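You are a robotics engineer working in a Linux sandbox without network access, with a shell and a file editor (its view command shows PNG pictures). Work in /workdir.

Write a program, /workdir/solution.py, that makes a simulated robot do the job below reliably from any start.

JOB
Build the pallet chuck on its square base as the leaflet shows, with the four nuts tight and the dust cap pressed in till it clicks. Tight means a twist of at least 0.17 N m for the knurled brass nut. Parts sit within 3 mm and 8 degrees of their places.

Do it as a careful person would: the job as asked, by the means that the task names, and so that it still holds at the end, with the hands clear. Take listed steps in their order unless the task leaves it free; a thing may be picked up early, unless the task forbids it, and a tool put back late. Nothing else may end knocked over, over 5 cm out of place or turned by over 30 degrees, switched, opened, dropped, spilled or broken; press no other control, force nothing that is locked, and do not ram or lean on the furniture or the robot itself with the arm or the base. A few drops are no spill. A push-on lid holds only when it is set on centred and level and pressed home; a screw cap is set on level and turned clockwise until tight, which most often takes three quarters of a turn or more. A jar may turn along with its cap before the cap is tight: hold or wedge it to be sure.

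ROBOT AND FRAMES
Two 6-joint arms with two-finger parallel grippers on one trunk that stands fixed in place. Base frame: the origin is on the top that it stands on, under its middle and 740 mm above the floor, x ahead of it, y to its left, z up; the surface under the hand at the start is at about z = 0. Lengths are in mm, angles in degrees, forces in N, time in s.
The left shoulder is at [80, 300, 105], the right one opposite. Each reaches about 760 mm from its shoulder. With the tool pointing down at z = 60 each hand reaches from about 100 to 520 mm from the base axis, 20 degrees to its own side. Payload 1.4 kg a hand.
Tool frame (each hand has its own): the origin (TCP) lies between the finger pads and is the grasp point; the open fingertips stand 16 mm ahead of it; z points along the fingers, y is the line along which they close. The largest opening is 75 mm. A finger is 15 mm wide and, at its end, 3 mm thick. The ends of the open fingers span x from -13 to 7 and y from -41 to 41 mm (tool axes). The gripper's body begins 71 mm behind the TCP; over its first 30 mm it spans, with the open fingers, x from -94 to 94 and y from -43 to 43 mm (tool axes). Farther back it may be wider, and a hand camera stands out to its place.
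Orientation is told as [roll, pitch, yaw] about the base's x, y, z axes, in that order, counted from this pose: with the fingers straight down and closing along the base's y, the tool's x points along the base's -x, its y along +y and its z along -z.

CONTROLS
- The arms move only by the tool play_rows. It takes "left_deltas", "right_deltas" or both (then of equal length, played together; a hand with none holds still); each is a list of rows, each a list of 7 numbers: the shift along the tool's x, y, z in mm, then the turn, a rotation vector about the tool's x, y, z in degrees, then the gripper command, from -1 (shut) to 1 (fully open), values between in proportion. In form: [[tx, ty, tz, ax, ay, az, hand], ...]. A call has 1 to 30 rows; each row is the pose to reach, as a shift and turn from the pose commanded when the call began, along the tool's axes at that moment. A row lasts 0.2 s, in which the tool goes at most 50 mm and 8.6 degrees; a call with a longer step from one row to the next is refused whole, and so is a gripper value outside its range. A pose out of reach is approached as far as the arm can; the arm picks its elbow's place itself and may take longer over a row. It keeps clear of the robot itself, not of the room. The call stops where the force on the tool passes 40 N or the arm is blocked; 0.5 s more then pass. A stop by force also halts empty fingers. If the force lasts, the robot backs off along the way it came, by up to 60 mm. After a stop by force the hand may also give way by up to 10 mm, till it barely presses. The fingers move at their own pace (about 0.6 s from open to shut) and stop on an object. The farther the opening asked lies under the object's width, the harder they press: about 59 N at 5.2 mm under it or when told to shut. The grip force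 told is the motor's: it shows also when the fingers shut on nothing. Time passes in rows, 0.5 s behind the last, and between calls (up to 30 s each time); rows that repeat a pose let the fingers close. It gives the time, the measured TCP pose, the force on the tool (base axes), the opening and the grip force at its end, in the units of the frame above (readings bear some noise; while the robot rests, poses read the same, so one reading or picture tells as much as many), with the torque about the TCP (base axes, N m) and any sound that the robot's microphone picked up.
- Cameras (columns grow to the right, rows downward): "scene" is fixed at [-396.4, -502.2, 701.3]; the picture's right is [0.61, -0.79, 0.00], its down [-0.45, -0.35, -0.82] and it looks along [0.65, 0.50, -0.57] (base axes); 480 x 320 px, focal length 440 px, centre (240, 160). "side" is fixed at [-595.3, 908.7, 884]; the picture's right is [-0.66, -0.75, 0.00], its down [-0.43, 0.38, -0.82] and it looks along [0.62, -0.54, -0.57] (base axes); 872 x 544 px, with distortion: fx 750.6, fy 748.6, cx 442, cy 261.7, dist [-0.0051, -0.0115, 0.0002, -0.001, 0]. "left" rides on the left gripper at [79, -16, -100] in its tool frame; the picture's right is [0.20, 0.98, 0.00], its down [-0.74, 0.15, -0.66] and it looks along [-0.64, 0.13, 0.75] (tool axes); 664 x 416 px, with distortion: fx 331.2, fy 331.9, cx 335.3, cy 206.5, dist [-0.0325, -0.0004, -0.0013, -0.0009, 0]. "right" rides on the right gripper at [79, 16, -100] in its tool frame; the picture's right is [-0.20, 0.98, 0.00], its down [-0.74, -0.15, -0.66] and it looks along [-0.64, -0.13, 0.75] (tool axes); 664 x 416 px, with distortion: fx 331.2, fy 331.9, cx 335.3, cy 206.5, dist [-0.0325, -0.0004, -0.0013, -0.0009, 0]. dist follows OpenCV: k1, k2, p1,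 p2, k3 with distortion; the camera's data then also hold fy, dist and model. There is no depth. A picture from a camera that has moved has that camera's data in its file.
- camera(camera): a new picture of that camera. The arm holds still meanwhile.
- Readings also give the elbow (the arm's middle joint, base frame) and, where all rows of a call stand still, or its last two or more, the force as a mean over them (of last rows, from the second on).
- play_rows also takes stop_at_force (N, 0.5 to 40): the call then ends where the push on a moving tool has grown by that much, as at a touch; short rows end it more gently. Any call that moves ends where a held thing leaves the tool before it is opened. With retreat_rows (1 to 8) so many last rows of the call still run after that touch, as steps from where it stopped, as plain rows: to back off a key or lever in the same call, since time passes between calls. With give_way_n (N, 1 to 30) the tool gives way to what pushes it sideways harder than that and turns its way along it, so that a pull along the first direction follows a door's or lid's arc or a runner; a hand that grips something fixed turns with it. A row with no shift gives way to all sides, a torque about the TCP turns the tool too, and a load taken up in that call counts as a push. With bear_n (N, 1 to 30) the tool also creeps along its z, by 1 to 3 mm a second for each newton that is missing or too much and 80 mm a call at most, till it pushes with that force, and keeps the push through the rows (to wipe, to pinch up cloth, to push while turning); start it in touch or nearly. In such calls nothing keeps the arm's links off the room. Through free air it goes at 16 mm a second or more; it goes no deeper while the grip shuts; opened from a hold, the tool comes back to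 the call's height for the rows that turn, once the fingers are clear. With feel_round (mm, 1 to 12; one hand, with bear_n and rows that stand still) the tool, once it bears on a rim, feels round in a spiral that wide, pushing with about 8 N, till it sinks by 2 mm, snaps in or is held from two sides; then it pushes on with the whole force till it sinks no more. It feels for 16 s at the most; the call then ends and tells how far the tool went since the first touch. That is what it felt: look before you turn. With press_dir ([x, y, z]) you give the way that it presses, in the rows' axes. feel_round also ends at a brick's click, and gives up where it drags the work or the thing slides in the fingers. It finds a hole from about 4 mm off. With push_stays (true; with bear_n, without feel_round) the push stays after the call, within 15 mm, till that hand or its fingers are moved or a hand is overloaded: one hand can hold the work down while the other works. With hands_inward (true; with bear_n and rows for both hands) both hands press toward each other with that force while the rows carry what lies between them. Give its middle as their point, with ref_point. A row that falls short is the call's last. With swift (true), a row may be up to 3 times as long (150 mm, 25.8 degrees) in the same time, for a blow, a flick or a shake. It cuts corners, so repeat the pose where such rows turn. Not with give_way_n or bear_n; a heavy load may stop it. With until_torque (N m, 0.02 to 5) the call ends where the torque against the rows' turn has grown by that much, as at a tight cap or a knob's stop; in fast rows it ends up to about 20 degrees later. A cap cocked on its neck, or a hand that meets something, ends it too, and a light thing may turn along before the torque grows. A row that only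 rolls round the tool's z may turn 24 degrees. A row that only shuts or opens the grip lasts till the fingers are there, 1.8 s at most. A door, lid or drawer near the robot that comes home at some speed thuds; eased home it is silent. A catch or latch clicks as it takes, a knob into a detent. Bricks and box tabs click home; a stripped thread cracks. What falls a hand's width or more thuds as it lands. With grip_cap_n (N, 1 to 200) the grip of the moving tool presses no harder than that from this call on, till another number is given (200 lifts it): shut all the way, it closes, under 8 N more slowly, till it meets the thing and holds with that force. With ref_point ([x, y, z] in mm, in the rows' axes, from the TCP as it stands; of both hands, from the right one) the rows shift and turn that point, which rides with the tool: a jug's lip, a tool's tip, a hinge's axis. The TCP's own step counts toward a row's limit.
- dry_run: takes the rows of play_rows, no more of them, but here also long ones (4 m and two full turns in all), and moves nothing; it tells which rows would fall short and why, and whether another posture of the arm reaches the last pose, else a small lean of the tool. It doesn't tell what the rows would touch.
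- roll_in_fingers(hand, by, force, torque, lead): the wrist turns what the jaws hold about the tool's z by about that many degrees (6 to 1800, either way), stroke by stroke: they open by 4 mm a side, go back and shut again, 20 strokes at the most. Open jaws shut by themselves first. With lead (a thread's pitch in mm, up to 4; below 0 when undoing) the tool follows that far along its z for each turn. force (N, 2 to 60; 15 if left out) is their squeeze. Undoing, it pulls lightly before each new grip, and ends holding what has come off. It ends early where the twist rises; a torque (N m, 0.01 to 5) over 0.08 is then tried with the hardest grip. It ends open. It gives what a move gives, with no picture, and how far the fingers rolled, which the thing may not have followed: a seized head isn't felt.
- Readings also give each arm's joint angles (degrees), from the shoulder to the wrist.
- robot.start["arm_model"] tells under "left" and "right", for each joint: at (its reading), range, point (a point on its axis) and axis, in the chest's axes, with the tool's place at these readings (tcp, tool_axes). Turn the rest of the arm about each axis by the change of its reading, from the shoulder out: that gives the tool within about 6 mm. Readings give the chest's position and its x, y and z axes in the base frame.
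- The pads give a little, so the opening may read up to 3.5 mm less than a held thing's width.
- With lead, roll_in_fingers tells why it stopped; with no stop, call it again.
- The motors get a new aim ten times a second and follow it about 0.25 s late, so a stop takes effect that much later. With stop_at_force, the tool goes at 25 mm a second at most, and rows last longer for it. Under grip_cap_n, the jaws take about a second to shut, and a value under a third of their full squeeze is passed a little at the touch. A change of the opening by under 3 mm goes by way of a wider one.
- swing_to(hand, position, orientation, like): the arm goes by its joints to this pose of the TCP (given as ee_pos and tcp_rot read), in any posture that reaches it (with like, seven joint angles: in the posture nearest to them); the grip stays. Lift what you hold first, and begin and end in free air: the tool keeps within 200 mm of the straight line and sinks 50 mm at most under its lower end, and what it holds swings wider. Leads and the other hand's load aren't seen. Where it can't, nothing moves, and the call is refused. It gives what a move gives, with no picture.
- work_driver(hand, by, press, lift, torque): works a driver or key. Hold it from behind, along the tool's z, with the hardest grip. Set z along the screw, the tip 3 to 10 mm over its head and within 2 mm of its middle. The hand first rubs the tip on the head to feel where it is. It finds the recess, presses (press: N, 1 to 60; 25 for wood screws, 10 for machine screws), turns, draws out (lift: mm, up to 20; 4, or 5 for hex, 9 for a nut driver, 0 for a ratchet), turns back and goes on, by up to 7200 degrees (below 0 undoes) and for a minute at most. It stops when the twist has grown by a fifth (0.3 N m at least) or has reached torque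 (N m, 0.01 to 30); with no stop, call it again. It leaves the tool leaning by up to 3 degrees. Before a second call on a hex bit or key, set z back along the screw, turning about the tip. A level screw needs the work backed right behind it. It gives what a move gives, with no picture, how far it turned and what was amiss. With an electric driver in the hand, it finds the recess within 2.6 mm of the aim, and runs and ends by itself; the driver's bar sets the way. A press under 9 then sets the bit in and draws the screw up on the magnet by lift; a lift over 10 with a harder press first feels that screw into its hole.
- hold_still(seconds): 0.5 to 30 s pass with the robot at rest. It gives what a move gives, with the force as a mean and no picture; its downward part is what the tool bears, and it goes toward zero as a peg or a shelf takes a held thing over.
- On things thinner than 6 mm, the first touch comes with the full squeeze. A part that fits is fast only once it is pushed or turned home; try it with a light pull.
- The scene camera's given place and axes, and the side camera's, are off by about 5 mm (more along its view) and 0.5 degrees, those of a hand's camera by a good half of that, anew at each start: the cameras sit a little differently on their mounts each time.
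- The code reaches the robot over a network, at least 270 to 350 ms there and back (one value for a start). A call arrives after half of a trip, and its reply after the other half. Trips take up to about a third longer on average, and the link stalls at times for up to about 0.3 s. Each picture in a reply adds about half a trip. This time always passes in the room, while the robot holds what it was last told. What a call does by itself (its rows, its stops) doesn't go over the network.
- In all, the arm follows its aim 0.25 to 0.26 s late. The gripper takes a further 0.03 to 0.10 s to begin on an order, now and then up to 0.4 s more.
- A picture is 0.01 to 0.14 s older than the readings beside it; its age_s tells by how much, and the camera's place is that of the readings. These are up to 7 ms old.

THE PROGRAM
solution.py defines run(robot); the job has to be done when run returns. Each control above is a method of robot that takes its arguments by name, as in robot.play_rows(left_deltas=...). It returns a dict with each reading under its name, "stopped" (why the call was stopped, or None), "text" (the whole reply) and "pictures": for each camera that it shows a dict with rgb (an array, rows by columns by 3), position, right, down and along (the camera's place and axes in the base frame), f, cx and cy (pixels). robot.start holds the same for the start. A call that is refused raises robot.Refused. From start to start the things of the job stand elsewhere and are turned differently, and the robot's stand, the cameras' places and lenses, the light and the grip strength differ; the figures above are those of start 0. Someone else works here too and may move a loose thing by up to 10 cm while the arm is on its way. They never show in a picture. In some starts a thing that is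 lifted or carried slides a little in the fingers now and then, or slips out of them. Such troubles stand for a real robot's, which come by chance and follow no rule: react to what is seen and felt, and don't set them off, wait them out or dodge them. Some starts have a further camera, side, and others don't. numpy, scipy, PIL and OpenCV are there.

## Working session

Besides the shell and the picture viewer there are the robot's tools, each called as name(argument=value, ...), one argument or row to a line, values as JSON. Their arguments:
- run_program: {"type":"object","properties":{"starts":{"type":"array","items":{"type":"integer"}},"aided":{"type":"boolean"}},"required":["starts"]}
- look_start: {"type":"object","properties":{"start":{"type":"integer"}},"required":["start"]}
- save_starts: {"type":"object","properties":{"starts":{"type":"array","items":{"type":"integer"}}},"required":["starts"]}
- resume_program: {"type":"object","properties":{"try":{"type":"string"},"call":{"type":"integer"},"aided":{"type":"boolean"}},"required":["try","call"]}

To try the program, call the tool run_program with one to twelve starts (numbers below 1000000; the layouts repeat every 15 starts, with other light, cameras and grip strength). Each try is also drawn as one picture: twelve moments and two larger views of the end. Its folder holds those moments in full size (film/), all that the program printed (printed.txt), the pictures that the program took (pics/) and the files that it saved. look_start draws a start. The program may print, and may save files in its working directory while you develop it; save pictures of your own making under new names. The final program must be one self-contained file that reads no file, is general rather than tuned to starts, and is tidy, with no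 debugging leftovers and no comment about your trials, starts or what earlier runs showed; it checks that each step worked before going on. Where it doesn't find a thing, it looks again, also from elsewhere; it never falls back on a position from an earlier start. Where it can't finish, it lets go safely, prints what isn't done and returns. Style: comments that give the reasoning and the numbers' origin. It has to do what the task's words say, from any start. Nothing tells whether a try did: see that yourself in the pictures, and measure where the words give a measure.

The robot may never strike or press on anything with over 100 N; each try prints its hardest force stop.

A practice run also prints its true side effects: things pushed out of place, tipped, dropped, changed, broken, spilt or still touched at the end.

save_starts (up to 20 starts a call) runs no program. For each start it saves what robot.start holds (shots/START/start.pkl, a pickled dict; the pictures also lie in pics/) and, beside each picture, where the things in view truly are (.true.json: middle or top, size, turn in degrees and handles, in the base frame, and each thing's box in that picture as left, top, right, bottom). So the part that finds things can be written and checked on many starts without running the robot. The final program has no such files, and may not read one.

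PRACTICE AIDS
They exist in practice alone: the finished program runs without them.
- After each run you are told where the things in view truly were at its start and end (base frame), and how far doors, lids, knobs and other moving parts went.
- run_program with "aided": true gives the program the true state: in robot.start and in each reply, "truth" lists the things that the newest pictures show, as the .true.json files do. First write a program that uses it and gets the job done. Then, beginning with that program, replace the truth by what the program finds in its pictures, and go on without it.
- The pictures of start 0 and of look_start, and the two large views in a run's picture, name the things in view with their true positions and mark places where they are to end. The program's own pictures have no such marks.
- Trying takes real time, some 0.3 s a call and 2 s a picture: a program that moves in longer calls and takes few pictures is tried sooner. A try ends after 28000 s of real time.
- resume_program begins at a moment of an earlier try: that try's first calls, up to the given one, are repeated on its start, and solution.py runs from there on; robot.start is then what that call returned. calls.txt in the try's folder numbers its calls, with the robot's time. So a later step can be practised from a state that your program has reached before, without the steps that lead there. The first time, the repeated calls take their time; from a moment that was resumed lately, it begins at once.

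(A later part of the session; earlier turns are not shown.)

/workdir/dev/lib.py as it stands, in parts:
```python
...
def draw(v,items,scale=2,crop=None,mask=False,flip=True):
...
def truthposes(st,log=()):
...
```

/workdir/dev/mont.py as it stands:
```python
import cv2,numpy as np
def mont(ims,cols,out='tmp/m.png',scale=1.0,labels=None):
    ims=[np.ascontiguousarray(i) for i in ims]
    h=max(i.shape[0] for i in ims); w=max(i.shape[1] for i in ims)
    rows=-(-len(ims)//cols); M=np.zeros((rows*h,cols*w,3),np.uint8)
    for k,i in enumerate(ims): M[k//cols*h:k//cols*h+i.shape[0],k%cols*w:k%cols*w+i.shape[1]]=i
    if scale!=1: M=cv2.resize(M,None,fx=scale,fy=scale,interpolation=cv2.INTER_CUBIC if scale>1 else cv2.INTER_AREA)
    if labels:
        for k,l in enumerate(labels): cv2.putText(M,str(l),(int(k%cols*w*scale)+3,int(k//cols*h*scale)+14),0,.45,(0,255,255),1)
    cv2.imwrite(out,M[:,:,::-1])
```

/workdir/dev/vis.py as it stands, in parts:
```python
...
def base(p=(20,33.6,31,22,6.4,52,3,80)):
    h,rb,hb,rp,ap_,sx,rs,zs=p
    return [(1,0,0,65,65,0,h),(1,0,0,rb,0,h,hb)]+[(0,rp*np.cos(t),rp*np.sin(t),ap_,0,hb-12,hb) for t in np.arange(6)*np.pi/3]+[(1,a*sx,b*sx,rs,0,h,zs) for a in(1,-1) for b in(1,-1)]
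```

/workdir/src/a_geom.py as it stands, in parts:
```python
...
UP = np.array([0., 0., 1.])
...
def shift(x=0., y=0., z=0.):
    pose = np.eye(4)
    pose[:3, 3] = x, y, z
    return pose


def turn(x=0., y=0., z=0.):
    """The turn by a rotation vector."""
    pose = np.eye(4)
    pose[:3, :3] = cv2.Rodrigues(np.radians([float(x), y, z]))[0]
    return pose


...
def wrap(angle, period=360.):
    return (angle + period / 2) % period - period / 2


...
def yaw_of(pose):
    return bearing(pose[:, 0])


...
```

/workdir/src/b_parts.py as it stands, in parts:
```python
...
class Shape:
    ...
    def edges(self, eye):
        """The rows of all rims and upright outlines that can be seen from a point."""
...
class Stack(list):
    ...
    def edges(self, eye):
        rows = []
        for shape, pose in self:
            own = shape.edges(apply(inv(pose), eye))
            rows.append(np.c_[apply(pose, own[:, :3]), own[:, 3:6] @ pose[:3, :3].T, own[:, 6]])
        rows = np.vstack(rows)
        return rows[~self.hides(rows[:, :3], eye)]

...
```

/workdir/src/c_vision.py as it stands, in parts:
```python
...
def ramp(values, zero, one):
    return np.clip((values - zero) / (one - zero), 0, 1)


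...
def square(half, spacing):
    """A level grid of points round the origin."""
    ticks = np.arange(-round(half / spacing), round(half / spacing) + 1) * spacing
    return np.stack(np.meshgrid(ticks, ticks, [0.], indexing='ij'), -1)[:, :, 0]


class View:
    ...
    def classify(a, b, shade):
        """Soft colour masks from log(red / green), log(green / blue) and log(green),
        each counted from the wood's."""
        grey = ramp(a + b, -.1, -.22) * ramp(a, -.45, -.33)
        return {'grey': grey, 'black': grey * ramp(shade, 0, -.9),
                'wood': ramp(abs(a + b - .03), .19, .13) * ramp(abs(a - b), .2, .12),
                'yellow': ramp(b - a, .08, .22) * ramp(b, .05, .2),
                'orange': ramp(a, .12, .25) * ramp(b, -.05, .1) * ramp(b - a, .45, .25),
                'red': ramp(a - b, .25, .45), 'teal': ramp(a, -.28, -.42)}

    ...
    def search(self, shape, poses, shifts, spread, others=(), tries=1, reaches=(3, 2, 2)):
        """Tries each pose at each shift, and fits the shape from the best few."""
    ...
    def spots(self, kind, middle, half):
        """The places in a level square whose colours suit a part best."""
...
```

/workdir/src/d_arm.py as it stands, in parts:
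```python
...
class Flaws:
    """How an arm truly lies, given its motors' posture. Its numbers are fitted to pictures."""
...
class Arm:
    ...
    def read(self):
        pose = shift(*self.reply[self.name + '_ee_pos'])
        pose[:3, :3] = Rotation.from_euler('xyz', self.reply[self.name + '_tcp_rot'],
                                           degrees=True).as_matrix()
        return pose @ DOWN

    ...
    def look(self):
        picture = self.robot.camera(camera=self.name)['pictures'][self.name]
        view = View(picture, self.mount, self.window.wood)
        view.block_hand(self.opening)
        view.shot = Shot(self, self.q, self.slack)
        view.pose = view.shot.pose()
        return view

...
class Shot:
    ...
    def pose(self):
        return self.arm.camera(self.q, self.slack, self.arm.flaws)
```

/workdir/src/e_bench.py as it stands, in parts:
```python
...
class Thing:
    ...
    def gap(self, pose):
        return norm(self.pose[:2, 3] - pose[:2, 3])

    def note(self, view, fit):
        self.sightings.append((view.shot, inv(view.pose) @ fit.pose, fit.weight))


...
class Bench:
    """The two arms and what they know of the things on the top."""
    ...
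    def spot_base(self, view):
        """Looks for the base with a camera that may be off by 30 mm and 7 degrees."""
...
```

```bash
cd /workdir && cat src/d_arm.py
```

```text
# ---------------------------------------------------------------------------------- arms

class Linkage:
    """Closed-form kinematics of one arm, with the sizes from the robot's arm model.

    A posture q is (swing, shoulder, elbow, wrist pitch, wrist lean, roll). It is zero with
    the upper arm upright, the forearm ahead and the fingers down; the joints turn about
    z, y, y, y, x and z. Points in the arm's plane are complex: height + i * reach.
    """
    AXES = np.eye(3)[[2, 1, 1, 1, 0, 2]]
    ZERO = np.array([0., 0., 90., 90., 90., 0.])  # the joints' readings in that posture

    def __init__(self, model, chest):
        real = [i for i, axis in enumerate(model['axis']) if any(axis)]
        at, limits, points, axes = (np.array(model[key], float)[real]
                                    for key in ('at', 'range', 'point', 'axis'))
        moved, joints, signs = shift(*chest), [], []
        for point, axis, angle, own in zip(points, axes, self.ZERO - at, self.AXES):
            joints.append(apply(moved, point))
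            signs.append(np.sign(moved[:3, :3] @ axis @ own))
            moved = moved @ about(point, turn(*unit(axis) * angle))
        self.limits = np.sort((limits - self.ZERO[:, None]) * np.array(signs)[:, None]).T
        self.limits[0, 2] = -62  # the elbow is straight, and so of no use, at -76
        self.foot = joints[0] * [1, 1, 0]
        wrist = np.r_[joints[5][:2], joints[4][2]]  # where the last two axes cross
        self.hand = shift(*apply(moved, model['tcp']) - wrist) @ DOWN
        plane = [complex(p[2], p[0] - self.foot[0]) for p in (*joints[1:4], wrist)]
        self.links = np.diff(plane, prepend=0)

    def joints(self, q):
        """The shoulder, the elbow, the wrist's pitch joint and the wrist's centre."""
        plane = np.cumsum(self.links * np.exp(1j * np.radians(np.cumsum([0, *q[1:4]]))))
        swing = math.radians(q[0])
        return self.foot + np.array([plane.imag * math.cos(swing),
                                     plane.imag * math.sin(swing), plane.real]).T

    def forward(self, q):
        pose = turn(z=q[0]) @ turn(y=q[1] + q[2] + q[3]) @ turn(x=q[4]) @ turn(z=q[5])
        pose[:3, 3] = self.joints(q)[3]
        return pose @ self.hand

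    def inverse(self, pose):
        """The elbow-up posture, whatever the joints' limits; None if it is too far."""
        wrist = pose @ inv(self.hand)
        x, y, z = wrist[:3, 3] - self.foot
        swing = bearing((x, y))
        rest = turn(z=-swing) @ wrist
        pitch = math.atan2(rest[0, 2], rest[2, 2])
        mount, upper, fore, last = self.links
        span = complex(z, math.hypot(x, y)) - mount - last * cmath.exp(1j * pitch)
        cosine = (abs(span) ** 2 + abs(upper) ** 2 - abs(fore) ** 2) / (2 * abs(span * upper))
        if abs(cosine) >= 1:
            return None
        shoulder = cmath.phase(span / upper) - math.acos(cosine)
        forearm = cmath.phase((span - upper * cmath.exp(1j * shoulder)) / fore)
        return np.array([swing, *np.degrees([
            shoulder, forearm - shoulder, pitch - forearm,
            -math.asin(max(-1, min(1, rest[1, 2]))), math.atan2(rest[1, 0], rest[1, 1])])])

    def margin(self, q):
        """How far a posture is from the nearest joint limit."""
        return -90. if q is None else min((q - self.limits[0]).min(), (self.limits[1] - q).min())


class Flaws:
    """How an arm truly lies, given its motors' posture. Its numbers are fitted to pictures."""
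    # Usual value and spread of: the six joints' zeros, the sag of the four joints that bear
    # weight, the swing's backlash, the foot's shift and tilt, the fingertips' shift, and
    # the camera's turn about them.
    USUAL, SPREAD = np.array(
        [(0, .5), (0, .8), (0, 1), (0, 3), (0, 2), (0, 3), (.3, .3), (.25, .4), (.6, .5), (.75, .4),
         (.1, .05), (0, 1.5), (0, 1.5), (1, 1.5), (0, .25), (-.65, .35),
         (0, .6), (0, .6), (-.7, 1), (0, .3), (0, .3), (0, .3)]).T

    def __init__(self, linkage, home, numbers):
        self.linkage, self.home, self.numbers = linkage, home, numbers
        self.zeros, self.sags, self.backlash, foot, tilt, tips, camera = np.split(
            numbers, [6, 10, 11, 14, 16, 19])
        self.foot, self.tips, self.camera = turn(*tilt), shift(*tips), turn(*camera)
        # The reading of the TCP's place is right in the home posture.
        off = linkage.forward(home) - self.tool(home)
        self.foot = shift(*off[:3, 3] + foot) @ self.foot

    def changed(self, change):
        return Flaws(self.linkage, self.home, self.numbers + change)

    def bends(self, q):
        """By how much each joint is off: sag goes with the level lever of what it bears."""
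        upper, fore, hand, lean, roll = np.radians([*np.cumsum(q[1:4]), *q[4:]])
        wrist = -math.sin(hand) - .1 * math.cos(roll)
        elbow = math.cos(fore - .24) + .3 * wrist
        levers = (.9 * math.sin(upper) + .55 * elbow, elbow, wrist,
                  .2 * math.sin(roll) - math.sin(lean))
        return self.zeros + [0, *self.sags * levers, 0]

    def tool(self, q, slack=0.):
        """slack, from -1 to 1, is where the swing's motor stands in its backlash."""
        q = q + self.bends(q)
        q[:1] -= slack * self.backlash
        return self.foot @ self.linkage.forward(q) @ self.tips

    def posture(self, tool):
        """The motors' posture for a true pose of the tool, or None if it is out of reach."""
        true = self.linkage.inverse(inv(self.foot) @ tool @ inv(self.tips))
        if true is None:
            return None
        q = true - self.bends(true - self.bends(true))
        return q if self.linkage.margin(q) > 1 else None


class Arm:
    """One arm with its camera. Callers deal in true poses of the tool, or in postures."""

    def __init__(self, robot, name):
        self.robot, self.name, self.reply = robot, name, robot.start
        self.side = 1 if name == 'left' else -1
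        self.linkage = Linkage(robot.start['arm_model'][name], robot.start['chest position'])
        self.q = self.aim = self.linkage.inverse(self.read())  # as read, and as commanded
        self.flaws = Flaws(self.linkage, self.q, Flaws.USUAL)
        self.slack = 0.
        self.in_step = True  # whether aim is just what the robot holds as its command
        self.asked = 75.  # the opening that the fingers were told
        self.held = None  # the Thing in the fingers, with its pose in the tool frame
        self.find_camera(robot.start['pictures'][name])

    def read(self):
        pose = shift(*self.reply[self.name + '_ee_pos'])
        pose[:3, :3] = Rotation.from_euler('xyz', self.reply[self.name + '_tcp_rot'],
                                           degrees=True).as_matrix()
        return pose @ DOWN

    @property
    def tool(self):
        return self.flaws.tool(self.q, self.slack)

    @property
    def opening(self):
        return self.reply[self.name + '_gripper_width']

    def find_camera(self, picture):
        """The camera sits up to 7 mm off its given place; the open fingers show where."""
        given = shift(*picture['position'])
        given[:3, :3] = Rotation.from_matrix(
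            np.transpose([picture[axis] for axis in ('right', 'down', 'along')])).as_matrix()
        view = View(picture, inv(self.read()) @ given)
        rows = np.array([(*a + (b - a) * t, *unit(b - a), 1)
                         for line in fingers(FINGER, self.opening) for a, b in zip(line, line[1:])
                         for t in np.linspace(0, 1, int(3 + norm(b - a) / 3.5))[1:-1]])
        shifts = np.vstack([square(10, .75).reshape(-1, 3) + z * UP for z in range(-14, 15, 2)])
        shifts = shifts @ view.pose[:3, :3].T
        scores = view.agreement(rows, np.eye(4), shifts, cv2.GaussianBlur(view.grain, (0, 0), 1.5))
        seen, _ = view.align(rows, shift(*shifts[scores.argmax()]), np.eye(4),
                             (8, 8, 8, .5, .5, .5), (6, 4, 3, 2, 2))
        self.mount = view.pose = shift(*-seen[:3, 3]) @ view.pose
        view.block_hand(0)
        self.window = view  # in the tool frame: what shows past the shut fingers

    def camera(self, q, slack, flaws):
        return flaws.tool(q, slack) @ flaws.camera @ self.mount

    def look(self):
        picture = self.robot.camera(camera=self.name)['pictures'][self.name]
        view = View(picture, self.mount, self.window.wood)
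        view.block_hand(self.opening)
        view.shot = Shot(self, self.q, self.slack)
        view.pose = view.shot.pose()
        return view

    def note(self, reply):
        """Takes in the readings of a reply."""
        self.reply, before = reply, self.q
        q = self.linkage.inverse(self.read())
        self.q = self.aim if q is None else q
        self.slack = np.clip(self.slack + (self.q[0] - before[0]) / .1, -1, 1)

    def steps(self, postures, pace=45):
        """Postures from the first to the last, near enough to each other to be rows."""
        steps = []
        for a, b in zip(postures, postures[1:]):
            poses = [self.linkage.forward(q) for q in np.linspace(a, b, 6)]
            sixes = 5 * np.array([between(*pair) for pair in zip(poses, poses[1:])])
            count = max(norm(sixes[:, :3], axis=1).max() / pace,
                        norm(sixes[:, 3:], axis=1).max() / 8)
            steps += list(np.linspace(a, b, 2 + int(count))[1:])
        return steps

    def play(self, postures, pace=45, **options):
        """Goes through postures; pace is the way per row."""
        steps = self.steps([self.aim, *postures], pace)
        for first in range(0, len(steps), 22):  # 22 rows turn less than half round
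            start, some = self.linkage.forward(self.aim), steps[first:first + 22]
            rows = [[*map(float, between(start, self.linkage.forward(q))),
                     float(self.asked / 37.5 - 1)] for q in some]
            try:
                reply = self.robot.play_rows(**{self.name + '_deltas': rows}, **options)
            except self.robot.Refused as refusal:
                raise Trouble(f'a move was refused: {refusal}') from None
            self.aim = some[-1]
            self.note(reply)
            if reply['stopped'] or options or 'out of reach' in reply['text']:
                self.aim, self.in_step = self.q, False
                if not options:
                    raise Trouble(f'the {self.name} arm stopped short: {reply["stopped"]}')
                break

    def fall_in_step(self):
        """Rows count from the last command, which a stop changes; swing_to sets it anew."""
        pose = self.linkage.forward(self.aim)
        angles = Rotation.from_matrix((pose @ DOWN)[:3, :3]).as_euler('xyz', degrees=True)
        try:
            self.note(self.robot.swing_to(
                hand=self.name, position=pose[:3, 3].tolist(), orientation=angles.tolist(),
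                like=list(self.reply[self.name + '_joint angles'])))
            self.in_step = True
        except self.robot.Refused:
            pass  # the command is only a little off, and the next journey tries again

    def reach(self, tool):
        q = self.flaws.posture(tool)
        if q is None:
            raise Trouble(f'{tool[:3, 3].round()} is out of the {self.name} arm\'s reach')
        return q

    def eased(self, tool):
        """The posture for a pose, with the fingers tilted outward if it takes that."""
        axis = np.cross(unit((tool[:3, 3] - self.linkage.foot) * [1, 1, 0]), UP)
        for tilt in range(0, 50, 3):
            q = self.flaws.posture(about(tool[:3, 3], turn(*axis * tilt)) @ tool)
            if q is not None:
                return q
        return None

    def perch(self, swing, radius, roll, z=170):
        """The posture with the fingers down at a place given from the arm's own foot."""
        return self.eased(shift(*self.linkage.foot) @ turn(z=swing) @ shift(radius, 0, z)
                          @ turn(z=roll) @ DOWN)

    def line(self, tool, pace=20, **options):
        """Goes straight to a pose. What the arm now hangs off its command is kept."""
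        start = self.tool
        six = between(start, tool)
        trim = self.aim - self.q
        trim[:1] += self.slack * self.flaws.backlash
        shares = np.linspace(0, 1, 2 + int(max(norm(six[:3]) / 12, norm(six[3:]) / 7)))[1:-1]
        way = [self.flaws.posture(start @ step(six * share)) for share in shares]
        self.play([q + trim for q in way + [self.reach(tool)] * 2 if q is not None],
                  pace, **options)

    def settle(self, tool, tolerance):
        """The joints stick and slip by a millimetre, so corrects till the readings agree."""
        for tries in range(9):
            miss = (tool - self.tool)[:3, 3] * [1, 1, .4]
            if tries and norm(miss) < tolerance * (1 + tries / 12):
                break
            self.line(tool)

    def grip(self, opening):
        self.asked = min(opening, 75.)
        self.play([self.aim] * 3)


class Shot:
    """Where an arm stood for a picture."""

    def __init__(self, arm, q, slack):
        self.arm, self.q, self.slack = arm, q, slack
        back = inv(self.pose())
        # How the camera moves, in its own frame, with a hundredth of each of the flaws.
        self.nudges = np.array([back @ arm.camera(q, slack, arm.flaws.changed(change))
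                                for change in .01 * np.eye(len(Flaws.USUAL))])

    def pose(self):
        return self.arm.camera(self.q, self.slack, self.arm.flaws)
```

```bash
cd /workdir && cat src/e_bench.py; cat dev/lib.py; cat tmp/n2.py
```

```text
# --------------------------------------------------------------------------------- bench

# Swing, radius and roll of the left arm's views; with the right arm's mirrored ones they
# cover all that the arms can reach.
SURVEY = [(40, 150, 0), (40, 250, 60), (20, 350, 60), (20, 350, 0), (0, 350, 100),
          (-20, 350, 100), (-70, 300, 0), (-20, 300, -100), (-10, 350, -100)]
PARKED = 25, 190, 0
# The robot's own fixed parts: the camera pole with its foot, and the arms' feet.
FIXTURES = Shape(Prism(1, 0, 75, 48), Prism(1, 0, 600, 30), Prism(1, 120, 600, 60, 0, -45, -45),
                 *(Prism(1, 0, 140, 45, 0, 60, y) for y in (300, -300)))


class Thing:
    """A part at one place, with the fits that saw it there."""

    def __init__(self, kind, pose):
        self.kind, self.pose, self.sightings = kind, pose, []

    @property
    def solid(self):
        return self.kind.shape, self.pose

    def gap(self, pose):
        return norm(self.pose[:2, 3] - pose[:2, 3])

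    def note(self, view, fit):
        self.sightings.append((view.shot, inv(view.pose) @ fit.pose, fit.weight))


def hand_points(arm, opening):
    """Points on the gripper's surface, its camera and its wrist, in the tool frame."""
    outline = np.vstack([FINGER[::-1], (-49.6, 14, -38), (-5.4, 2, 13)])
    finger = np.vstack([np.linspace(a, b, 2 + int(norm(b - a) / 5))
                        for a, b in zip(outline, outline[1:])])
    palm = [(x, y, z) for x in range(-94, 7, 25) for y in range(-50, 51, 25) for z in (-66, -105)]
    camera = [arm.mount[:3, 3] + (x, y, z) for x, z in ((-15, -5), (12, 14), (32, -8))
              for y in (-22, 0, 22)]
    wrist = [(x, y, z) for x in (-80, -8) for y in (-36, 36) for z in (-170, -250)]
    return np.vstack([*fingers(finger, opening), palm, camera, wrist])


class Bench:
    """The two arms and what they know of the things on the top."""
    CELL, CORNER = 6, np.array([-150, -840, 0])  # of the grid that holds the clutter

    def __init__(self, robot):
        self.arms = Arm(robot, 'left'), Arm(robot, 'right')
        self.base = None
        self.loose = []  # parts that stand on the top
        self.fitted = []  # parts on the base, with their poses in its frame
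        self.landmarks = []  # all things as they once stood, for the arms' calibration
        self.clutter = None  # each grid cell's distance from things that are not parts
        self.bare = None  # where the bare top was seen

    def built(self):
        return Stack([(BASE.shape, np.eye(4))] + [thing.solid for thing in self.fitted])

    def solids(self, without=None):
        solids = [thing.solid for thing in self.loose if thing is not without]
        return solids + ([(self.built(), self.base.pose)] if self.base else [])

    def clearance(self, points, without=None):
        """How far each point is from all that stands on the top."""
        gaps = Stack([(FIXTURES, np.eye(4)), *self.solids(without)]).distance(points)
        if self.clutter is not None:
            cells = np.moveaxis(points - self.CORNER, -1, 0) / self.CELL
            gaps = np.minimum(gaps, map_coordinates(self.clutter, cells, order=1, mode='nearest'))
        return gaps

    def travel(self, arm, goal):
        """Up, across and down to a posture, no higher than it takes to pass over all."""
        for other in self.arms:
            if other is not arm and other.aim[0] * other.side < -3:
                self.park(other)
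        self.cross(arm, goal)

    def park(self, arm):
        self.cross(arm, arm.perch(PARKED[0] * arm.side, *PARKED[1:]))

    def cross(self, arm, goal):
        body = hand_points(arm, max(arm.opening, arm.asked))
        if arm.held:
            body = np.vstack([body, apply(arm.held.pose, arm.held.kind.shape.rims[::2, :3])])
        ends, ways = (arm.flaws.tool(arm.aim), arm.flaws.tool(goal)), []
        for z in range(int(min(end[2, 3] for end in ends)), 230, 12):
            up, down = ([arm.eased(shift(z=rise) @ end) for rise in
                         np.arange(z - end[2, 3], 1, -35)[::-1]] for end in ends)
            up, down = ([first] + [q for q in leg if q is not None]
                        for first, leg in ((arm.aim, up), (goal, down)))
            points = np.array([apply(arm.flaws.tool(q), body) for q in
                               [up[-1], *arm.steps([up[-1], down[-1]], 15)]])
            gap = min(self.clearance(points).min(), points[..., 2].min(), 16)
            ways.append((gap - z / 100, gap, up, down))
            if gap == 16:
                break
        _, gap, up, down = max(ways, key=lambda way: way[0])
        if gap < 0:
            raise Trouble(f'the {arm.name} arm has no clear way')
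        if not arm.in_step:
            arm.play(up)
            arm.fall_in_step()
            up = up[-1:]
        # The arm follows a row late, so corners and the end are held for one.
        arm.play(up[1:] + up[1:][-1:] + down[-1:] + down[::-1] + [goal])

    # ---- finding things

    def calibrate(self, rounds=1, doubt=1.):
        """Fits the arms' flaws and the landmarks' places to all sightings at once."""
        size = len(Flaws.USUAL)
        for _ in range(rounds):
            normal = np.diag(np.tile(Flaws.SPREAD, 2) ** -2)
            slope = normal @ np.concatenate([a.flaws.numbers - Flaws.USUAL for a in self.arms])
            system, moves = np.c_[normal, slope], []
            for thing in self.landmarks:
                own = sum(self.equations(thing, *seen, doubt) for seen in thing.sightings)
                move = np.linalg.solve(own[:3, :3] + 1e-6 * np.eye(3), own[:3, 3:])
                system += own[3:, 3:] - own[3:, :3] @ move  # with the thing's place eliminated
                moves.append(move)
            change = -np.linalg.solve(system[:, :-1], system[:, -1])
            for arm, own in zip(self.arms, (change[:size], change[size:])):
                arm.flaws = arm.flaws.changed(own)
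            for thing, move in zip(self.landmarks, moves):
                x, y, yaw = -move @ np.r_[change, 1]
                thing.pose = thing.pose @ shift(x, y) @ turn(z=yaw)

    def equations(self, thing, shot, seen, weight, doubt):
        """A sighting's normal equations in the thing's x, y and yaw and both arms' flaws."""
        size, pose = len(Flaws.USUAL), shot.pose() @ seen
        yaw = yaw_of(pose) - yaw_of(thing.pose)
        same = turn(z=yaw - (wrap(yaw, thing.kind.period) if thing.kind.period else 0))
        nudges = inv(seen) @ shot.nudges @ seen / .01
        table = np.zeros((6, 2 * size + 4))
        table[:2, :2], table[5, 2] = -same[:2, :2].T, -1
        first = 3 + size * self.arms.index(shot.arm)
        table[:, first:first + size] = np.c_[
            nudges[:, :3, 3], np.degrees(nudges[:, [2, 0, 1], [1, 2, 0]])].T
        table[:, -1] = miss = between(thing.pose @ same, pose)
        # Shiny, rounded edges are found less exactly than the base's and the cover's.
        doubt *= 1 if thing.kind in (BASE, COVER) else 2.5
        noise = doubt * np.array([.45, .45, .45, .12, .12, .12 if thing.kind.period else 99])
        weight = np.linalg.inv(np.linalg.inv(weight + 1e-4 * np.eye(6)) + np.diag(noise ** 2))
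        return table[:, :-1].T @ weight @ table / (1 + miss @ weight @ miss / 9)

    def viewpoint(self, arm, target, roll, z=160):
        """The nearest clear posture with this roll that has the target's surroundings in view."""
        probes = square(60, 30).reshape(-1, 3) + target
        way, options = target - arm.linkage.foot, []
        for radius in range(160, 401 if self.clutter is None else 501, 40):
            for swing in bearing(way) + np.arange(-36, 37, 9):
                q = arm.perch(swing, radius, roll, z)
                if q is not None and abs(swing) < 95:
                    points = apply(inv(arm.flaws.tool(q)), probes)
                    shown = sample(arm.window.open, arm.window.project(points[None])).mean()
                    options.append((shown - norm(points[12] - arm.mount[:3, 3]) / 600, q))
        body = hand_points(arm, 0)
        for _, q in sorted(options, key=lambda option: -option[0]):
            if self.clearance(apply(arm.flaws.tool(q), body)).min() > 30:
                return q
        raise Trouble(f'the {arm.name} arm has no view of {target.round()}')

    def view_from(self, arm, q):
        arm.asked = 2  # shut fingers hide the least
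        self.travel(arm, q)
        return arm.look()

    def sweep(self, aside=0):
        """Pictures of the whole top; aside shifts all views, to see it from elsewhere."""
        return [self.view_from(arm, arm.perch((swing + aside) * arm.side, radius, roll * arm.side))
                for arm in self.arms for swing, radius, roll in SURVEY]

    def spot_base(self, view):
        """Looks for the base with a camera that may be off by 30 mm and 7 degrees."""
        eye = view.pose[:3, 3]
        where = (self.base.pose[:3, 3], 90) if self.base else (eye * [1, 1, 0], 450)
        for spot, _ in view.spots(BASE, *where)[:2]:
            ray = spot + 32 * UP - eye
            poses = [shift(*spot + ray * z / ray[2]) @ turn(z=yaw)
                     for z in (-30, -15, 0, 15, 30) for yaw in range(0, 180, 15)]
            fit = view.search(BASE.shape, poses, square(9, 1.5), (20, 20, 20, 5, 5, 8),
                              tries=4, reaches=(8, 8, 6, 4, 3, 2))
            fit = view.fit(BASE.shape, fit.pose, (20, 20, 20, 5, 5, 8))
            if fit.score > .6 and fit.shown > .55:
                if not self.base:
                    self.base = Thing(BASE, upright(fit.pose, 0))
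                    self.landmarks.append(self.base)
                self.base.note(view, fit)
                self.calibrate(2, doubt=20)
                self.calibrate(2)
                return

    def survey(self):
        """Finds the base, calibrates the arms on it, and then maps all else."""
        views = []
        for aside in (0, 15, -12):
            for view in self.sweep(aside):
                view.pose = view.shot.pose()
                self.spot_base(view)
                views.append(view)
            if self.base:
                break
        else:
            raise Trouble('the base is nowhere to be seen')
        for arm in self.arms[::-1]:
            for roll in (-90, -30, 30, 90):
                views.append(self.view_from(
                    arm, self.viewpoint(arm, self.base.pose[:3, 3] + 30 * UP, roll * arm.side)))
                self.spot_base(views[-1])
        for _ in range(2):  # the parts found first sharpen the calibration for the second go
            self.loose, self.landmarks = [], [self.base]
            self.gather(views, KINDS[1:])
            self.calibrate(3)
        self.chart(views)

    def gather(self, views, kinds):
        """Adds the parts of these kinds that are missing and show best in the views."""
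        candidates = []
        for view in views:
            view.pose = view.shot.pose()
        for kind in kinds:
            found = [(merit, fit, view) for view in views for merit, fit in view.detect(kind)]
            found.sort(key=lambda entry: -entry[0])
            while found:
                thing, best = Thing(kind, upright(found[0][1].pose, kind.rests)), {}
                for merit, fit, view in found:
                    if thing.gap(fit.pose) < 9 and view not in best:
                        best[view] = merit
                        thing.note(view, fit)
                found = [entry for entry in found if thing.gap(entry[1].pose) >= 9]
                # What only looks like a part seldom does so at one place in several views.
                candidates.append((sum(merit ** 2 for merit in list(best.values())[:3]), thing))
        for merit, thing in sorted(candidates, key=lambda candidate: -candidate[0]):
            missing = thing.kind.count - sum(
                other.kind is thing.kind for other in self.loose + self.fitted)
            if missing and merit > .3 and not any(self.overlap(thing, other)
                                                  for other in [self.base] + self.loose):
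                self.loose.append(thing)
                self.landmarks.append(thing)

    @staticmethod
    def overlap(one, other):
        small, large = sorted((one, other), key=lambda thing: thing.kind.shape.radius)
        middle = apply(inv(large.pose), small.pose[:3, 3]) * [1, 1, 0] + 4 * UP
        # The base's brass air fittings stand out by 13 mm and look like nuts.
        return large.kind.shape.distance(middle) < .6 * small.kind.shape.radius + (
            8 if large.kind is BASE else 2)

    def chart(self, views):
        """Maps the clutter (trays, leaflets, the neighbour's things): all the space that no
        view saw through to the wood."""
        cells = self.CORNER + self.CELL * np.moveaxis(np.indices((170, 280, 1))[..., 0], 0, -1)
        heights = self.CELL * np.arange(50)
        taken = np.ones((*cells.shape[:2], len(heights)), bool)
        seen = np.zeros(cells.shape[:2], bool)
        for view in views:
            view.pose = view.shot.pose()
            wood = np.maximum(view.colours['wood'], view.colours['yellow'])  # with the tape
            wood = cv2.medianBlur(wood, 5) * view.open
            seen |= sample(view.open, view.project(cells)) > .9
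            for level, z in enumerate(heights[:16]):
                taken[..., level] &= sample(wood, view.project(cells + (z + 2) * UP)) < .6
        self.bare = ~taken[..., 0]
        ground = taken[..., 0] & seen
        for thing in [self.base] + self.loose:
            near = thing.kind.shape.distance(apply(inv(thing.pose), cells) * [1, 1, 0] + 4 * UP)
            ground &= (near > 14) | (thing.kind is SEAL)  # the seal's stand stays
            self.bare |= (near < 8) & (thing.kind is not SEAL)
        ground = cv2.morphologyEx(np.uint8(ground), cv2.MORPH_OPEN, np.ones((3, 3))) > 0
        # Nothing here is as high at its edge as farther in; the leaflet leans back by 28.
        highest = 35 + 1.9 * self.CELL * distance_transform_edt(ground)
        taken = np.logical_and.accumulate(taken, 2) & (heights < (ground * highest)[..., None])
        self.clutter = np.float32(self.CELL * distance_transform_edt(~taken))


import pickle,glob,sys,time,os
sys.path.insert(0,'/workdir/dev')
from mont import mont
for _f in sorted(glob.glob('/workdir/src/*.py')): exec(compile(open(_f).read(),_f,'exec'))
np.set_printoptions(suppress=True,precision=2,linewidth=200,legacy='1.25')
def readpose(r,h):
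    T=shift(*r[h+'_ee_pos']);T[:3,:3]=Rotation.from_euler('xyz',r[h+'_tcp_rot'],degrees=True).as_matrix();return T@DOWN
def campose(p):
    T=shift(*p['position']);T[:3,:3]=Rotation.from_matrix(np.array([p['right'],p['down'],p['along']]).T).as_matrix();return T
def draw(v,items,scale=2,crop=None,mask=False,flip=True):
    im=v.rgb.copy()
    if mask: im[v.open<.5]=im[v.open<.5]//2+np.uint8([0,0,90])
    im=cv2.resize(im,None,fx=scale,fy=scale,interpolation=cv2.INTER_CUBIC);U=[]
    for k,(sh,T) in enumerate(items):
        rows=v.edges(sh,T)[0];uv=(v.project(apply(T,rows[:,:3]))+.5)*scale-.5
        for u in uv: cv2.circle(im,(int(round(u[0])),int(round(u[1]))),1 if scale>2 else 0,[(0,255,0),(255,0,255),(0,255,255)][k%3],-1)
    if crop:
        sh,T=items[0];c=(v.project(apply(T,[0,0,sh.height/2]))*scale).astype(int)
        x=np.clip(c[0]-crop//2,0,im.shape[1]-crop);y=np.clip(c[1]-crop//2,0,im.shape[0]-crop);im=im[y:y+crop,x:x+crop]
    return im[::-1,::-1]
def truthposes(st,log=()):
    out=[]
    for t in st['truth']+[t for l in log for t in l['c'].get('truth',[])]:
        k=[k for k in KINDS if k.name in t['name']]
        if not k: continue
        k=k[0];T=shift(*t['centre'][:2],k.rests)@turn(z=t['yaw'])@shift(0,6.5*(k is BASE))
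        if not any(k is k2 and norm(T[:2,3]-T2[:2,3])<5 for k2,T2 in out): out.append((k,T))
    return out
exec(open('dev/lib.py').read())
cv2.setNumThreads(1)
S=[0,2,5,6,7,8,9,10,11,12,13,14]
def job(s):
    st,log,_=pickle.load(open(f'runs/006_start{s}/log.pkl','rb'));t0=time.time()
    class R:
        start=st
        def camera(r,camera): return r.c
    r=R();b=Bench(r);A={a.name:a for a in b.arms}
    def view(l): r.c=l['c'];A[l['h']].note(l['r']);return A[l['h']].look()
    b.sweep=lambda aside:[view(l) for l in log if l['tag']=='survey']
    q={h:[[l for l in log if l['tag']=='base' and l['h']==h][i] for i in(0,1,4,5)] for h in A}
    b.viewpoint=lambda *a:None;b.view_from=lambda a,_:view(q[a.name].pop(0))
    b.survey();tr=truthposes(st,log);E=[];bad=[]
    for k,T in tr:
        d=min([t.gap(T) for t in [b.base]+b.loose if t.kind is k],default=999);E.append(d)
        if d>5: bad.append((k.name,T[:2,3],round(d)))
    print(s,round(time.time()-t0),len(b.loose),len(tr),'err',np.median(E).round(1),bad,'few',[(t.kind.name,t.pose[:2,3].round(),len(t.sightings)) for t in b.loose if len(t.sightings)<2],flush=True)
    h=(b.clutter==0).sum(2);im=np.dstack([np.where(h>0,np.clip(70+h*12,0,255),0),b.bare*70,h*0]).astype(np.uint8);im=cv2.resize(im,None,fx=2,fy=2,interpolation=0)
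    for t in [b.base]+b.loose:
        p=((t.pose[:3,3]-b.CORNER)/3).astype(int);cv2.circle(im,(int(p[1]),int(p[0])),int(t.kind.shape.prisms[0].a/3),(255,255,0) if t.kind is NUT else (255,255,255),1)
    return im[::-1,::-1]
if __name__=='__main__':
    from multiprocessing import Pool
    mont(Pool(2).map(job,S,1),3,labels=S)
```

View /workdir/start0/pics/000_side.png

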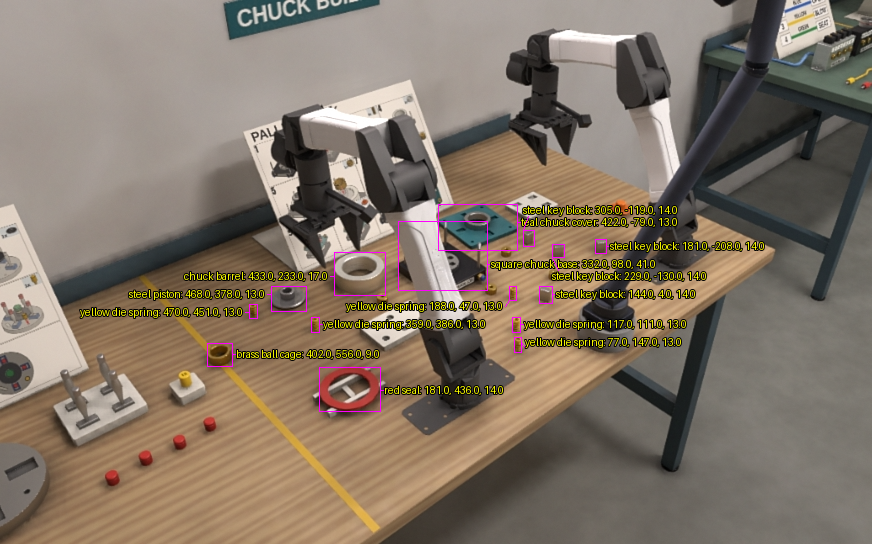

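```bash
cd /workdir && export OMP_NUM_THREADS=1 OPENBLAS_NUM_THREADS=1 && cat dev/mont.py && cat > tmp/n4.py <<'E'
exec(open('dev/lib.py').read())
s=12
st,log,_=pickle.load(open(f'runs/006_start{s}/log.pkl','rb'))
class R:
    start=st
    def camera(r,camera): return r.c
r=R();b=Bench(r);A={a.name:a for a in b.arms}
def view(l): r.c=l['c'];A[l['h']].note(l['r']);return A[l['h']].look()
T=[T for k,T in truthposes(st,log) if k is BASE][0];print(T[:3,3],yaw_of(T))
ims=[]
for i,l in enumerate(log):
    if l['tag']!='survey': continue
    v=view(l);sh=v.edges(BASE.shape,T)[1]
    eye=v.pose[:3,3]
    sp=v.spots(BASE,eye*[1,1,0],450)
    print(i,l['h'],round(sh,2),[(p[:2].round(),round(k,2)) for p,k in sp])
    if sh>.3:
        ims.append(draw(v,[(BASE.shape,T)],1))
        for spot,_ in sp[:2]:
            ray = spot + 32 * UP - eye
            poses = [shift(*spot + ray * z / ray[2]) @ turn(z=yaw) for z in (-30, -15, 0, 15, 30) for yaw in range(0, 180, 15)]
            fit = v.search(BASE.shape, poses, square(9, 1.5), (20, 20, 20, 5, 5, 8),tries=4, reaches=(8, 8, 6, 4, 3, 2))
            print('   ',fit.score,fit.shown,fit.pose[:3,3],yaw_of(fit.pose))
            for k in range(3):
                fit = v.fit(BASE.shape, fit.pose, (20, 20, 20, 5, 5, 8));print('      ',fit.score,fit.shown)
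mont(ims,3)
E
python tmp/n4.py
```

```text
import cv2,numpy as np
def mont(ims,cols,out='tmp/m.png',scale=1.0,labels=None):
    ims=[np.ascontiguousarray(i) for i in ims]
    h=max(i.shape[0] for i in ims); w=max(i.shape[1] for i in ims)
    rows=-(-len(ims)//cols); M=np.zeros((rows*h,cols*w,3),np.uint8)
    for k,i in enumerate(ims): M[k//cols*h:k//cols*h+i.shape[0],k%cols*w:k%cols*w+i.shape[1]]=i
    if scale!=1: M=cv2.resize(M,None,fx=scale,fy=scale,interpolation=cv2.INTER_CUBIC if scale>1 else cv2.INTER_AREA)
    if labels:
        for k,l in enumerate(labels): cv2.putText(M,str(l),(int(k%cols*w*scale)+3,int(k//cols*h*scale)+14),0,.45,(0,255,255),1)
    cv2.imwrite(out,M[:,:,::-1])
[210.5  113.23   0.  ] -88.0
2 left 0.0 []
3 left 0.0 []
4 left 0.0 [(array([659., 465.]), 0.39), (array([650., 786.]), 0.31), (array([656., 633.]), 0.31)]
5 left 0.0 [(array([653., 815.]), 0.46), (array([683., 305.]), 0.35), (array([629., 236.]), 0.3)]
6 left 0.0 [(array([664., 496.]), 0.56)]
7 left 0.28 [(array([769., 528.]), 0.47), (array([211., 129.]), 0.37), (array([685., 534.]), 0.25)]
8 left 0.4 [(array([227., 107.]), 0.4), (array([428., 113.]), 0.25)]
    0.25444655307678926 0.4343819510645058 [226.15 125.29 -11.59] 7.377011914880418
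       0.2965929524970999 0.3694448837577099
       0.2950802768881672 0.36962025316455693
       0.295999966873316 0.3689212735624901
    0.18309381300038194 0.516602192134107 [396.07 100.99  21.34] 119.04932645576356
       0.19629490650566253 0.5365735507831423
       0.19670466448935575 0.5421570207963889
       0.19658022455352492 0.5421570207963889
9 left 0.87 [(array([13.,  7.]), 0.31), (array([-56., -89.]), 0.25), (array([220., 100.]), 0.23)]
    0.1942877394386967 0.967453213995118 [-19.97 -15.54 -29.9 ] 123.76554228605214
       0.18925290182983873 0.970554555864551
       0.19079319982739784 0.9705063083729314
       0.19172262016106661 0.9705063083729314
    0.13052270402250887 0.6374212312166748 [  2.44 -29.9   31.98] 21.30215699539335
       0.13688190465982147 0.6510088272383354
       0.14814016036683392 0.6488790653615409
       0.13148553759748033 0.671500630517024
10 left 1.0 [(array([649., 107.]), 0.26), (array([217.,  92.]), 0.23)]
    0.08026126285192374 0.7694369973190348 [688.96  66.43 -36.63] 125.65205460238994
       0.08268968838541833 0.7715551336813795
       0.08426850932035412 0.7718078381795196
       0.08828469184319292 0.774968394437421
    0.3064323171672796 1.0 [225.52 131.1   24.53] 2.562414697765064
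       0.3039837200744272 1.0
       0.30392030655666147 1.0
       0.3037119636552036 1.0
17 right 0.0 [(array([ 145., -653.]), 0.23), (array([ 139., -743.]), 0.23), (array([ 568., -602.]), 0.2)]
18 right 0.0 [(array([ 405., -711.]), 0.21)]
19 right 0.0 [(array([ 703., -509.]), 0.23), (array([ 640., -521.]), 0.23), (array([ -17., -752.]), 0.2)]
20 right 0.0 [(array([ 727., -217.]), 0.27), (array([ 712., -463.]), 0.26), (array([ 727., -301.]), 0.26), (array([ 724., -355.]), 0.26)]
21 right 0.0 [(array([ 517., -592.]), 0.26), (array([ 118., -331.]), 0.25), (array([  97., -616.]), 0.2)]
22 right 0.0 [(array([ 701., -288.]), 0.41), (array([ 692., -438.]), 0.29), (array([ 113., -318.]), 0.28)]
23 right 0.53 [(array([205., 129.]), 0.79), (array([424., 114.]), 0.23)]
    0.8193588090094872 0.48072383949645947 [208.94 124.32   5.66] 91.45455591175244
       0.8199293022872399 0.48409949622166243
       0.819849542066108 0.48409949622166243
       0.8198006035926481 0.48362720403022663
    0.0961352505564677 0.7120900015845348 [505.82 175.91 -63.9 ] 41.96621782687283
       0.08626222658302016 0.7577428247121776
       0.08545046768229311 0.765850494567861
       0.08426437732118366 0.7636040691102858
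24 right 0.0 [(array([576., -71.]), 0.29), (array([33.,  7.]), 0.24), (array([567.,  19.]), 0.24), (array([-39., 100.]), 0.21)]
25 right 0.32 [(array([705., -98.]), 0.44), (array([723., 100.]), 0.29), (array([645., 100.]), 0.29), (array([204., 106.]), 0.29)]
    0.11629990622928457 0.45920519059205195 [ 660.17 -146.95   40.09] -6.004228001710268
       0.1174993750485489 0.42880128720836685
       0.11777318694514702 0.42742582197273454
       0.11782140068900993 0.42811244979919677
    0.036562453656664606 0.868082368082368 [701.93  43.41  29.42] 140.5466502332828
       0.03584421053769119 0.7936403868218325
       0.03665424385657975 0.775
       0.050013158293002485 0.7634745343662436
```

View /workdir/tmp/m.png

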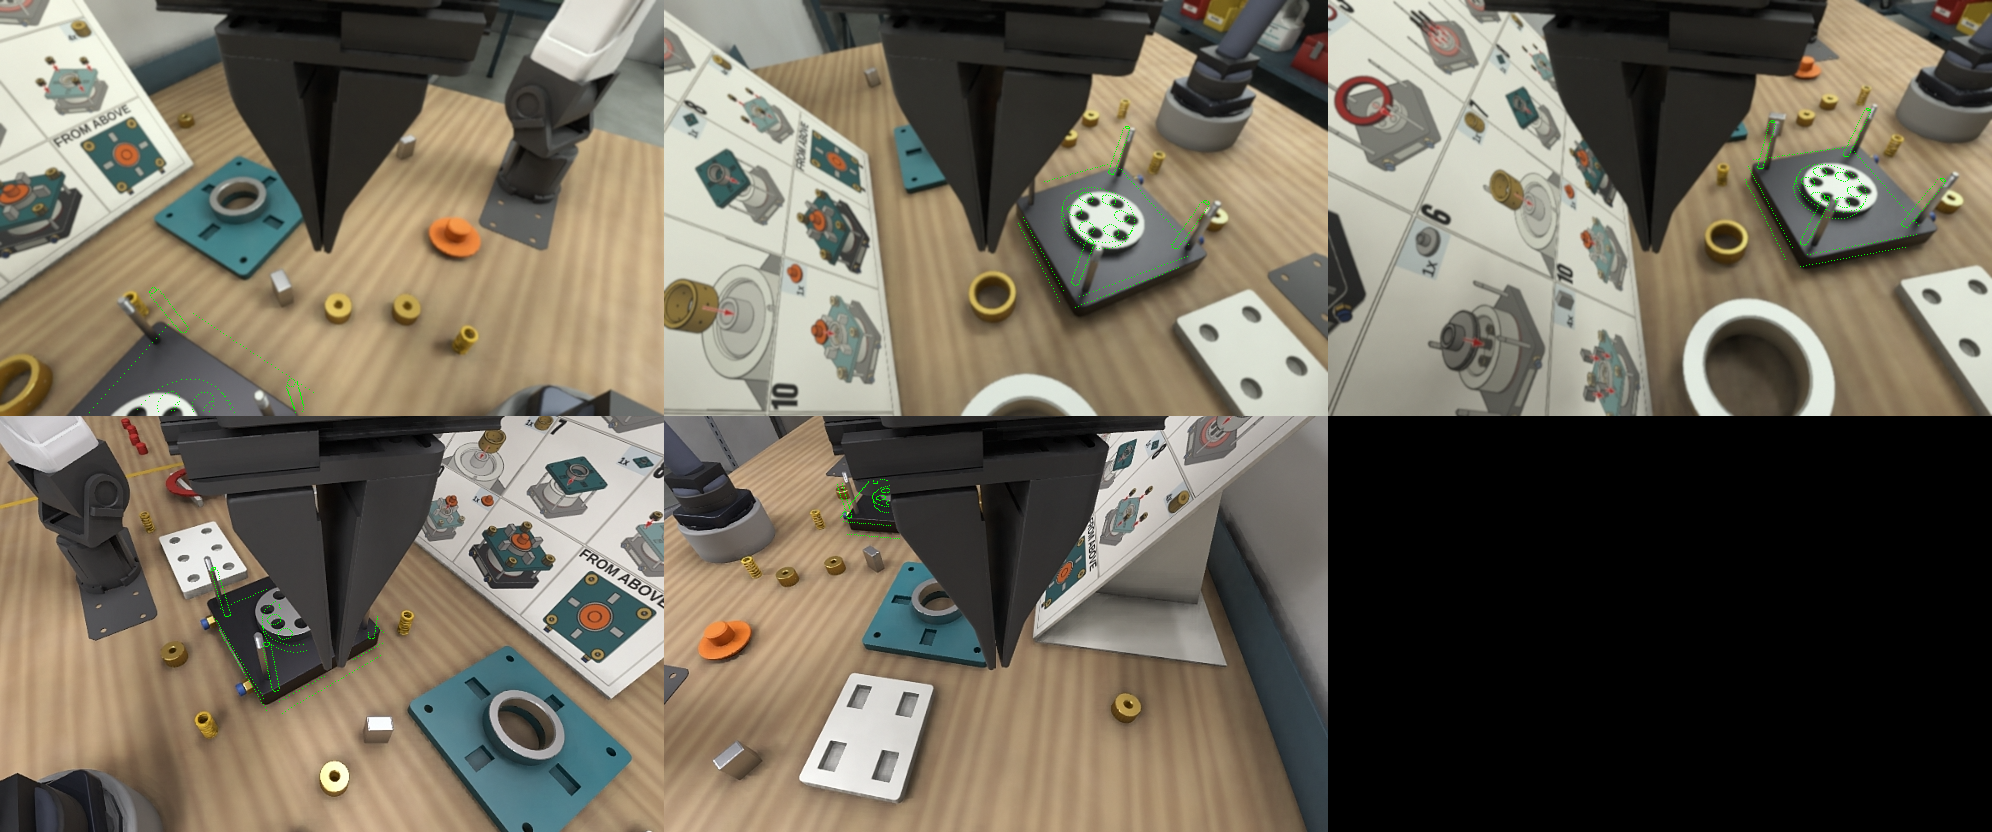

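```bash
cd /workdir && export OMP_NUM_THREADS=1 OPENBLAS_NUM_THREADS=1 && cat > tmp/n4.py <<'E'
exec(open('dev/lib.py').read())
cv2.setNumThreads(1)
S=[0,2,5,6,7,8,9,10,11,12,13,14]
def job(s):
    st,log,_=pickle.load(open(f'runs/006_start{s}/log.pkl','rb'))
    class R:
        start=st
        def camera(r,camera): return r.c
    r=R();b=Bench(r);A={a.name:a for a in b.arms}
    def view(l): r.c=l['c'];A[l['h']].note(l['r']);return A[l['h']].look()
    T=[T for k,T in truthposes(st,log) if k is BASE][0];out=[];t0=time.time()
    for i,l in enumerate(log):
        if l['tag']!='survey': continue
        for a in b.arms: a.flaws=Flaws(a.linkage,a.flaws.home,Flaws.USUAL)
        v=view(l);sh=v.edges(BASE.shape,T)[1]
        b.base=None;b.landmarks=[];b.spot_base(v)
        if sh>.4 or b.base: out.append((i,round(sh,2),round(b.base.gap(T)) if b.base else None, round(wrap(yaw_of(T)-yaw_of(b.base.pose),180)) if b.base else None))
    print(s,round(time.time()-t0),out,flush=True)
if __name__=='__main__':
    from multiprocessing import Pool
    Pool(2).map(job,S,1)
E
python tmp/n4.py
python - <<'E'
import re
p='/workdir/src/c_vision.py';s=open(p).read()
s=s.replace("grey * ramp(shade, 0, -.9)","grey * ramp(shade, .1, -.6)");open(p,'w').write(s)
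p='/workdir/src/e_bench.py';s=open(p).read()
s=s.replace("view.spots(BASE, *where)[:2]","view.spots(BASE, *where)[:3]")
s=s.replace("""            fit = view.fit(BASE.shape, fit.pose, (20, 20, 20, 5, 5, 8))
            if fit.score > .6 and fit.shown > .55:""","""            fit = max((view.fit(BASE.shape, fit.pose @ turn(z=yaw), (20, 20, 20, 5, 5, 8),
                                reaches=(6, 4, 3, 2, 2)) for yaw in (0, 90)),
                      key=lambda fit: fit.score)  # only the pockets tell these two apart
            if fit.score > .6 and fit.shown > .45:""")
open(p,'w').write(s)
E
python tmp/n4.py
```

```text
0 12 [(8, 0.74, 2, 2), (9, 0.71, 3, 2), (23, 0.59, 3, 1)]
2 12 [(8, 0.87, 14, -3), (9, 0.5, None, None), (23, 0.65, 11, 2)]
5 10 [(7, 0.52, 9, 5), (8, 0.62, 21, 5), (9, 0.8, 4, 6), (10, 0.82, 6, 5)]
6 12 [(8, 0.72, 8, 3), (9, 0.61, None, None), (10, 0.87, 7, 3)]
7 9 [(9, 0.69, None, None), (22, 0.8, 1, -1), (25, 0.73, 3, -2)]
8 10 [(8, 0.9, 2, 1), (9, 0.73, 2, 1), (23, 0.86, 5, 0), (24, 0.56, None, None)]
9 10 [(22, 0.69, 1, 2), (23, 0.45, None, None), (24, 0.87, 1, 2), (25, 0.82, 1, 1)]
10 10 [(7, 0.54, None, None), (8, 0.41, 8, 1), (9, 0.86, 3, 1), (10, 0.6, None, None), (24, 0.54, None, None)]
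11 9 [(22, 0.71, 3, 1), (24, 0.72, 4, 1), (25, 0.83, 1, 1)]
12 13 [(9, 0.87, None, None), (10, 1.0, None, None), (23, 0.53, None, None)]
13 11 [(8, 1.0, 5, 0), (9, 0.42, None, None), (23, 1.0, 10, -2), (24, 0.42, None, None)]
14 12 [(8, 0.86, 3, 0), (9, 0.45, None, None), (23, 0.97, 13, -5), (24, 0.61, 9, -5)]
0 14 [(8, 0.74, 2, 2), (9, 0.71, 3, 2), (23, 0.59, 3, 1)]
2 17 [(8, 0.87, 14, -3), (9, 0.5, None, None), (23, 0.65, 11, 2)]
5 15 [(7, 0.52, 9, 5), (8, 0.62, 21, 5), (9, 0.8, 4, 6), (10, 0.82, 6, 5)]
6 15 [(8, 0.72, 8, 3), (9, 0.61, 4, 3), (10, 0.87, 7, 3)]
8 12 [(8, 0.9, 2, 1), (9, 0.73, 2, 1), (23, 0.86, 5, 0), (24, 0.56, 2, -1)]
7 16 [(9, 0.69, None, None), (22, 0.8, 1, -1), (25, 0.73, 3, -2)]
9 13 [(22, 0.69, 1, 2), (23, 0.45, None, None), (24, 0.87, 1, 2), (25, 0.82, 1, 1)]
10 14 [(7, 0.54, 2, 1), (8, 0.41, 8, 1), (9, 0.86, 3, 1), (10, 0.6, None, None), (24, 0.54, None, None)]
11 13 [(22, 0.71, 3, 1), (24, 0.72, 4, 1), (25, 0.83, 1, 1)]
12 17 [(9, 0.87, 0, -1), (10, 1.0, 1, -1), (23, 0.53, 4, 1)]
13 16 [(8, 1.0, 5, 0), (9, 0.42, None, None), (23, 1.0, 10, -2), (24, 0.42, None, None)]
14 17 [(8, 0.86, 3, 0), (9, 0.45, None, None), (23, 0.97, 13, -5), (24, 0.61, 9, -5)]
```

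```bash
cd /workdir && export OMP_NUM_THREADS=1 OPENBLAS_NUM_THREADS=1 && sed -i "s|    h=(b.clutter==0)|    b.sweep=b.viewpoint=b.view_from=None\n    for a in b.arms: a.robot=None\n    del b.sweep,b.viewpoint,b.view_from\n    pickle.dump(b,open(f'tmp/bench{s}.pkl','wb'))\n    h=(b.clutter==0)|" tmp/n2.py && python tmp/n2.py
```

```text
0 42 20 17 err 0.7 [] few []
2 43 20 16 err 1.2 [] few []
5 43 20 16 err 2.0 [] few []
6 46 20 16 err 0.5 [] few []
8 44 20 18 err 0.7 [] few []
7 54 20 16 err 1.4 [('spring', array([397.,  69.]), 8), ('spring', array([457.,  83.]), 8), ('spring', array([270.,  83.]), 129)] few []
10 52 20 17 err 0.8 [('key block', array([ 215., -107.]), 95)] few []
9 59 20 16 err 0.9 [] few []
12 55 20 17 err 0.8 [] few []
11 59 20 16 err 1.1 [] few []
13 60 20 17 err 1.0 [] few []
14 59 20 17 err 1.9 [] few []
```

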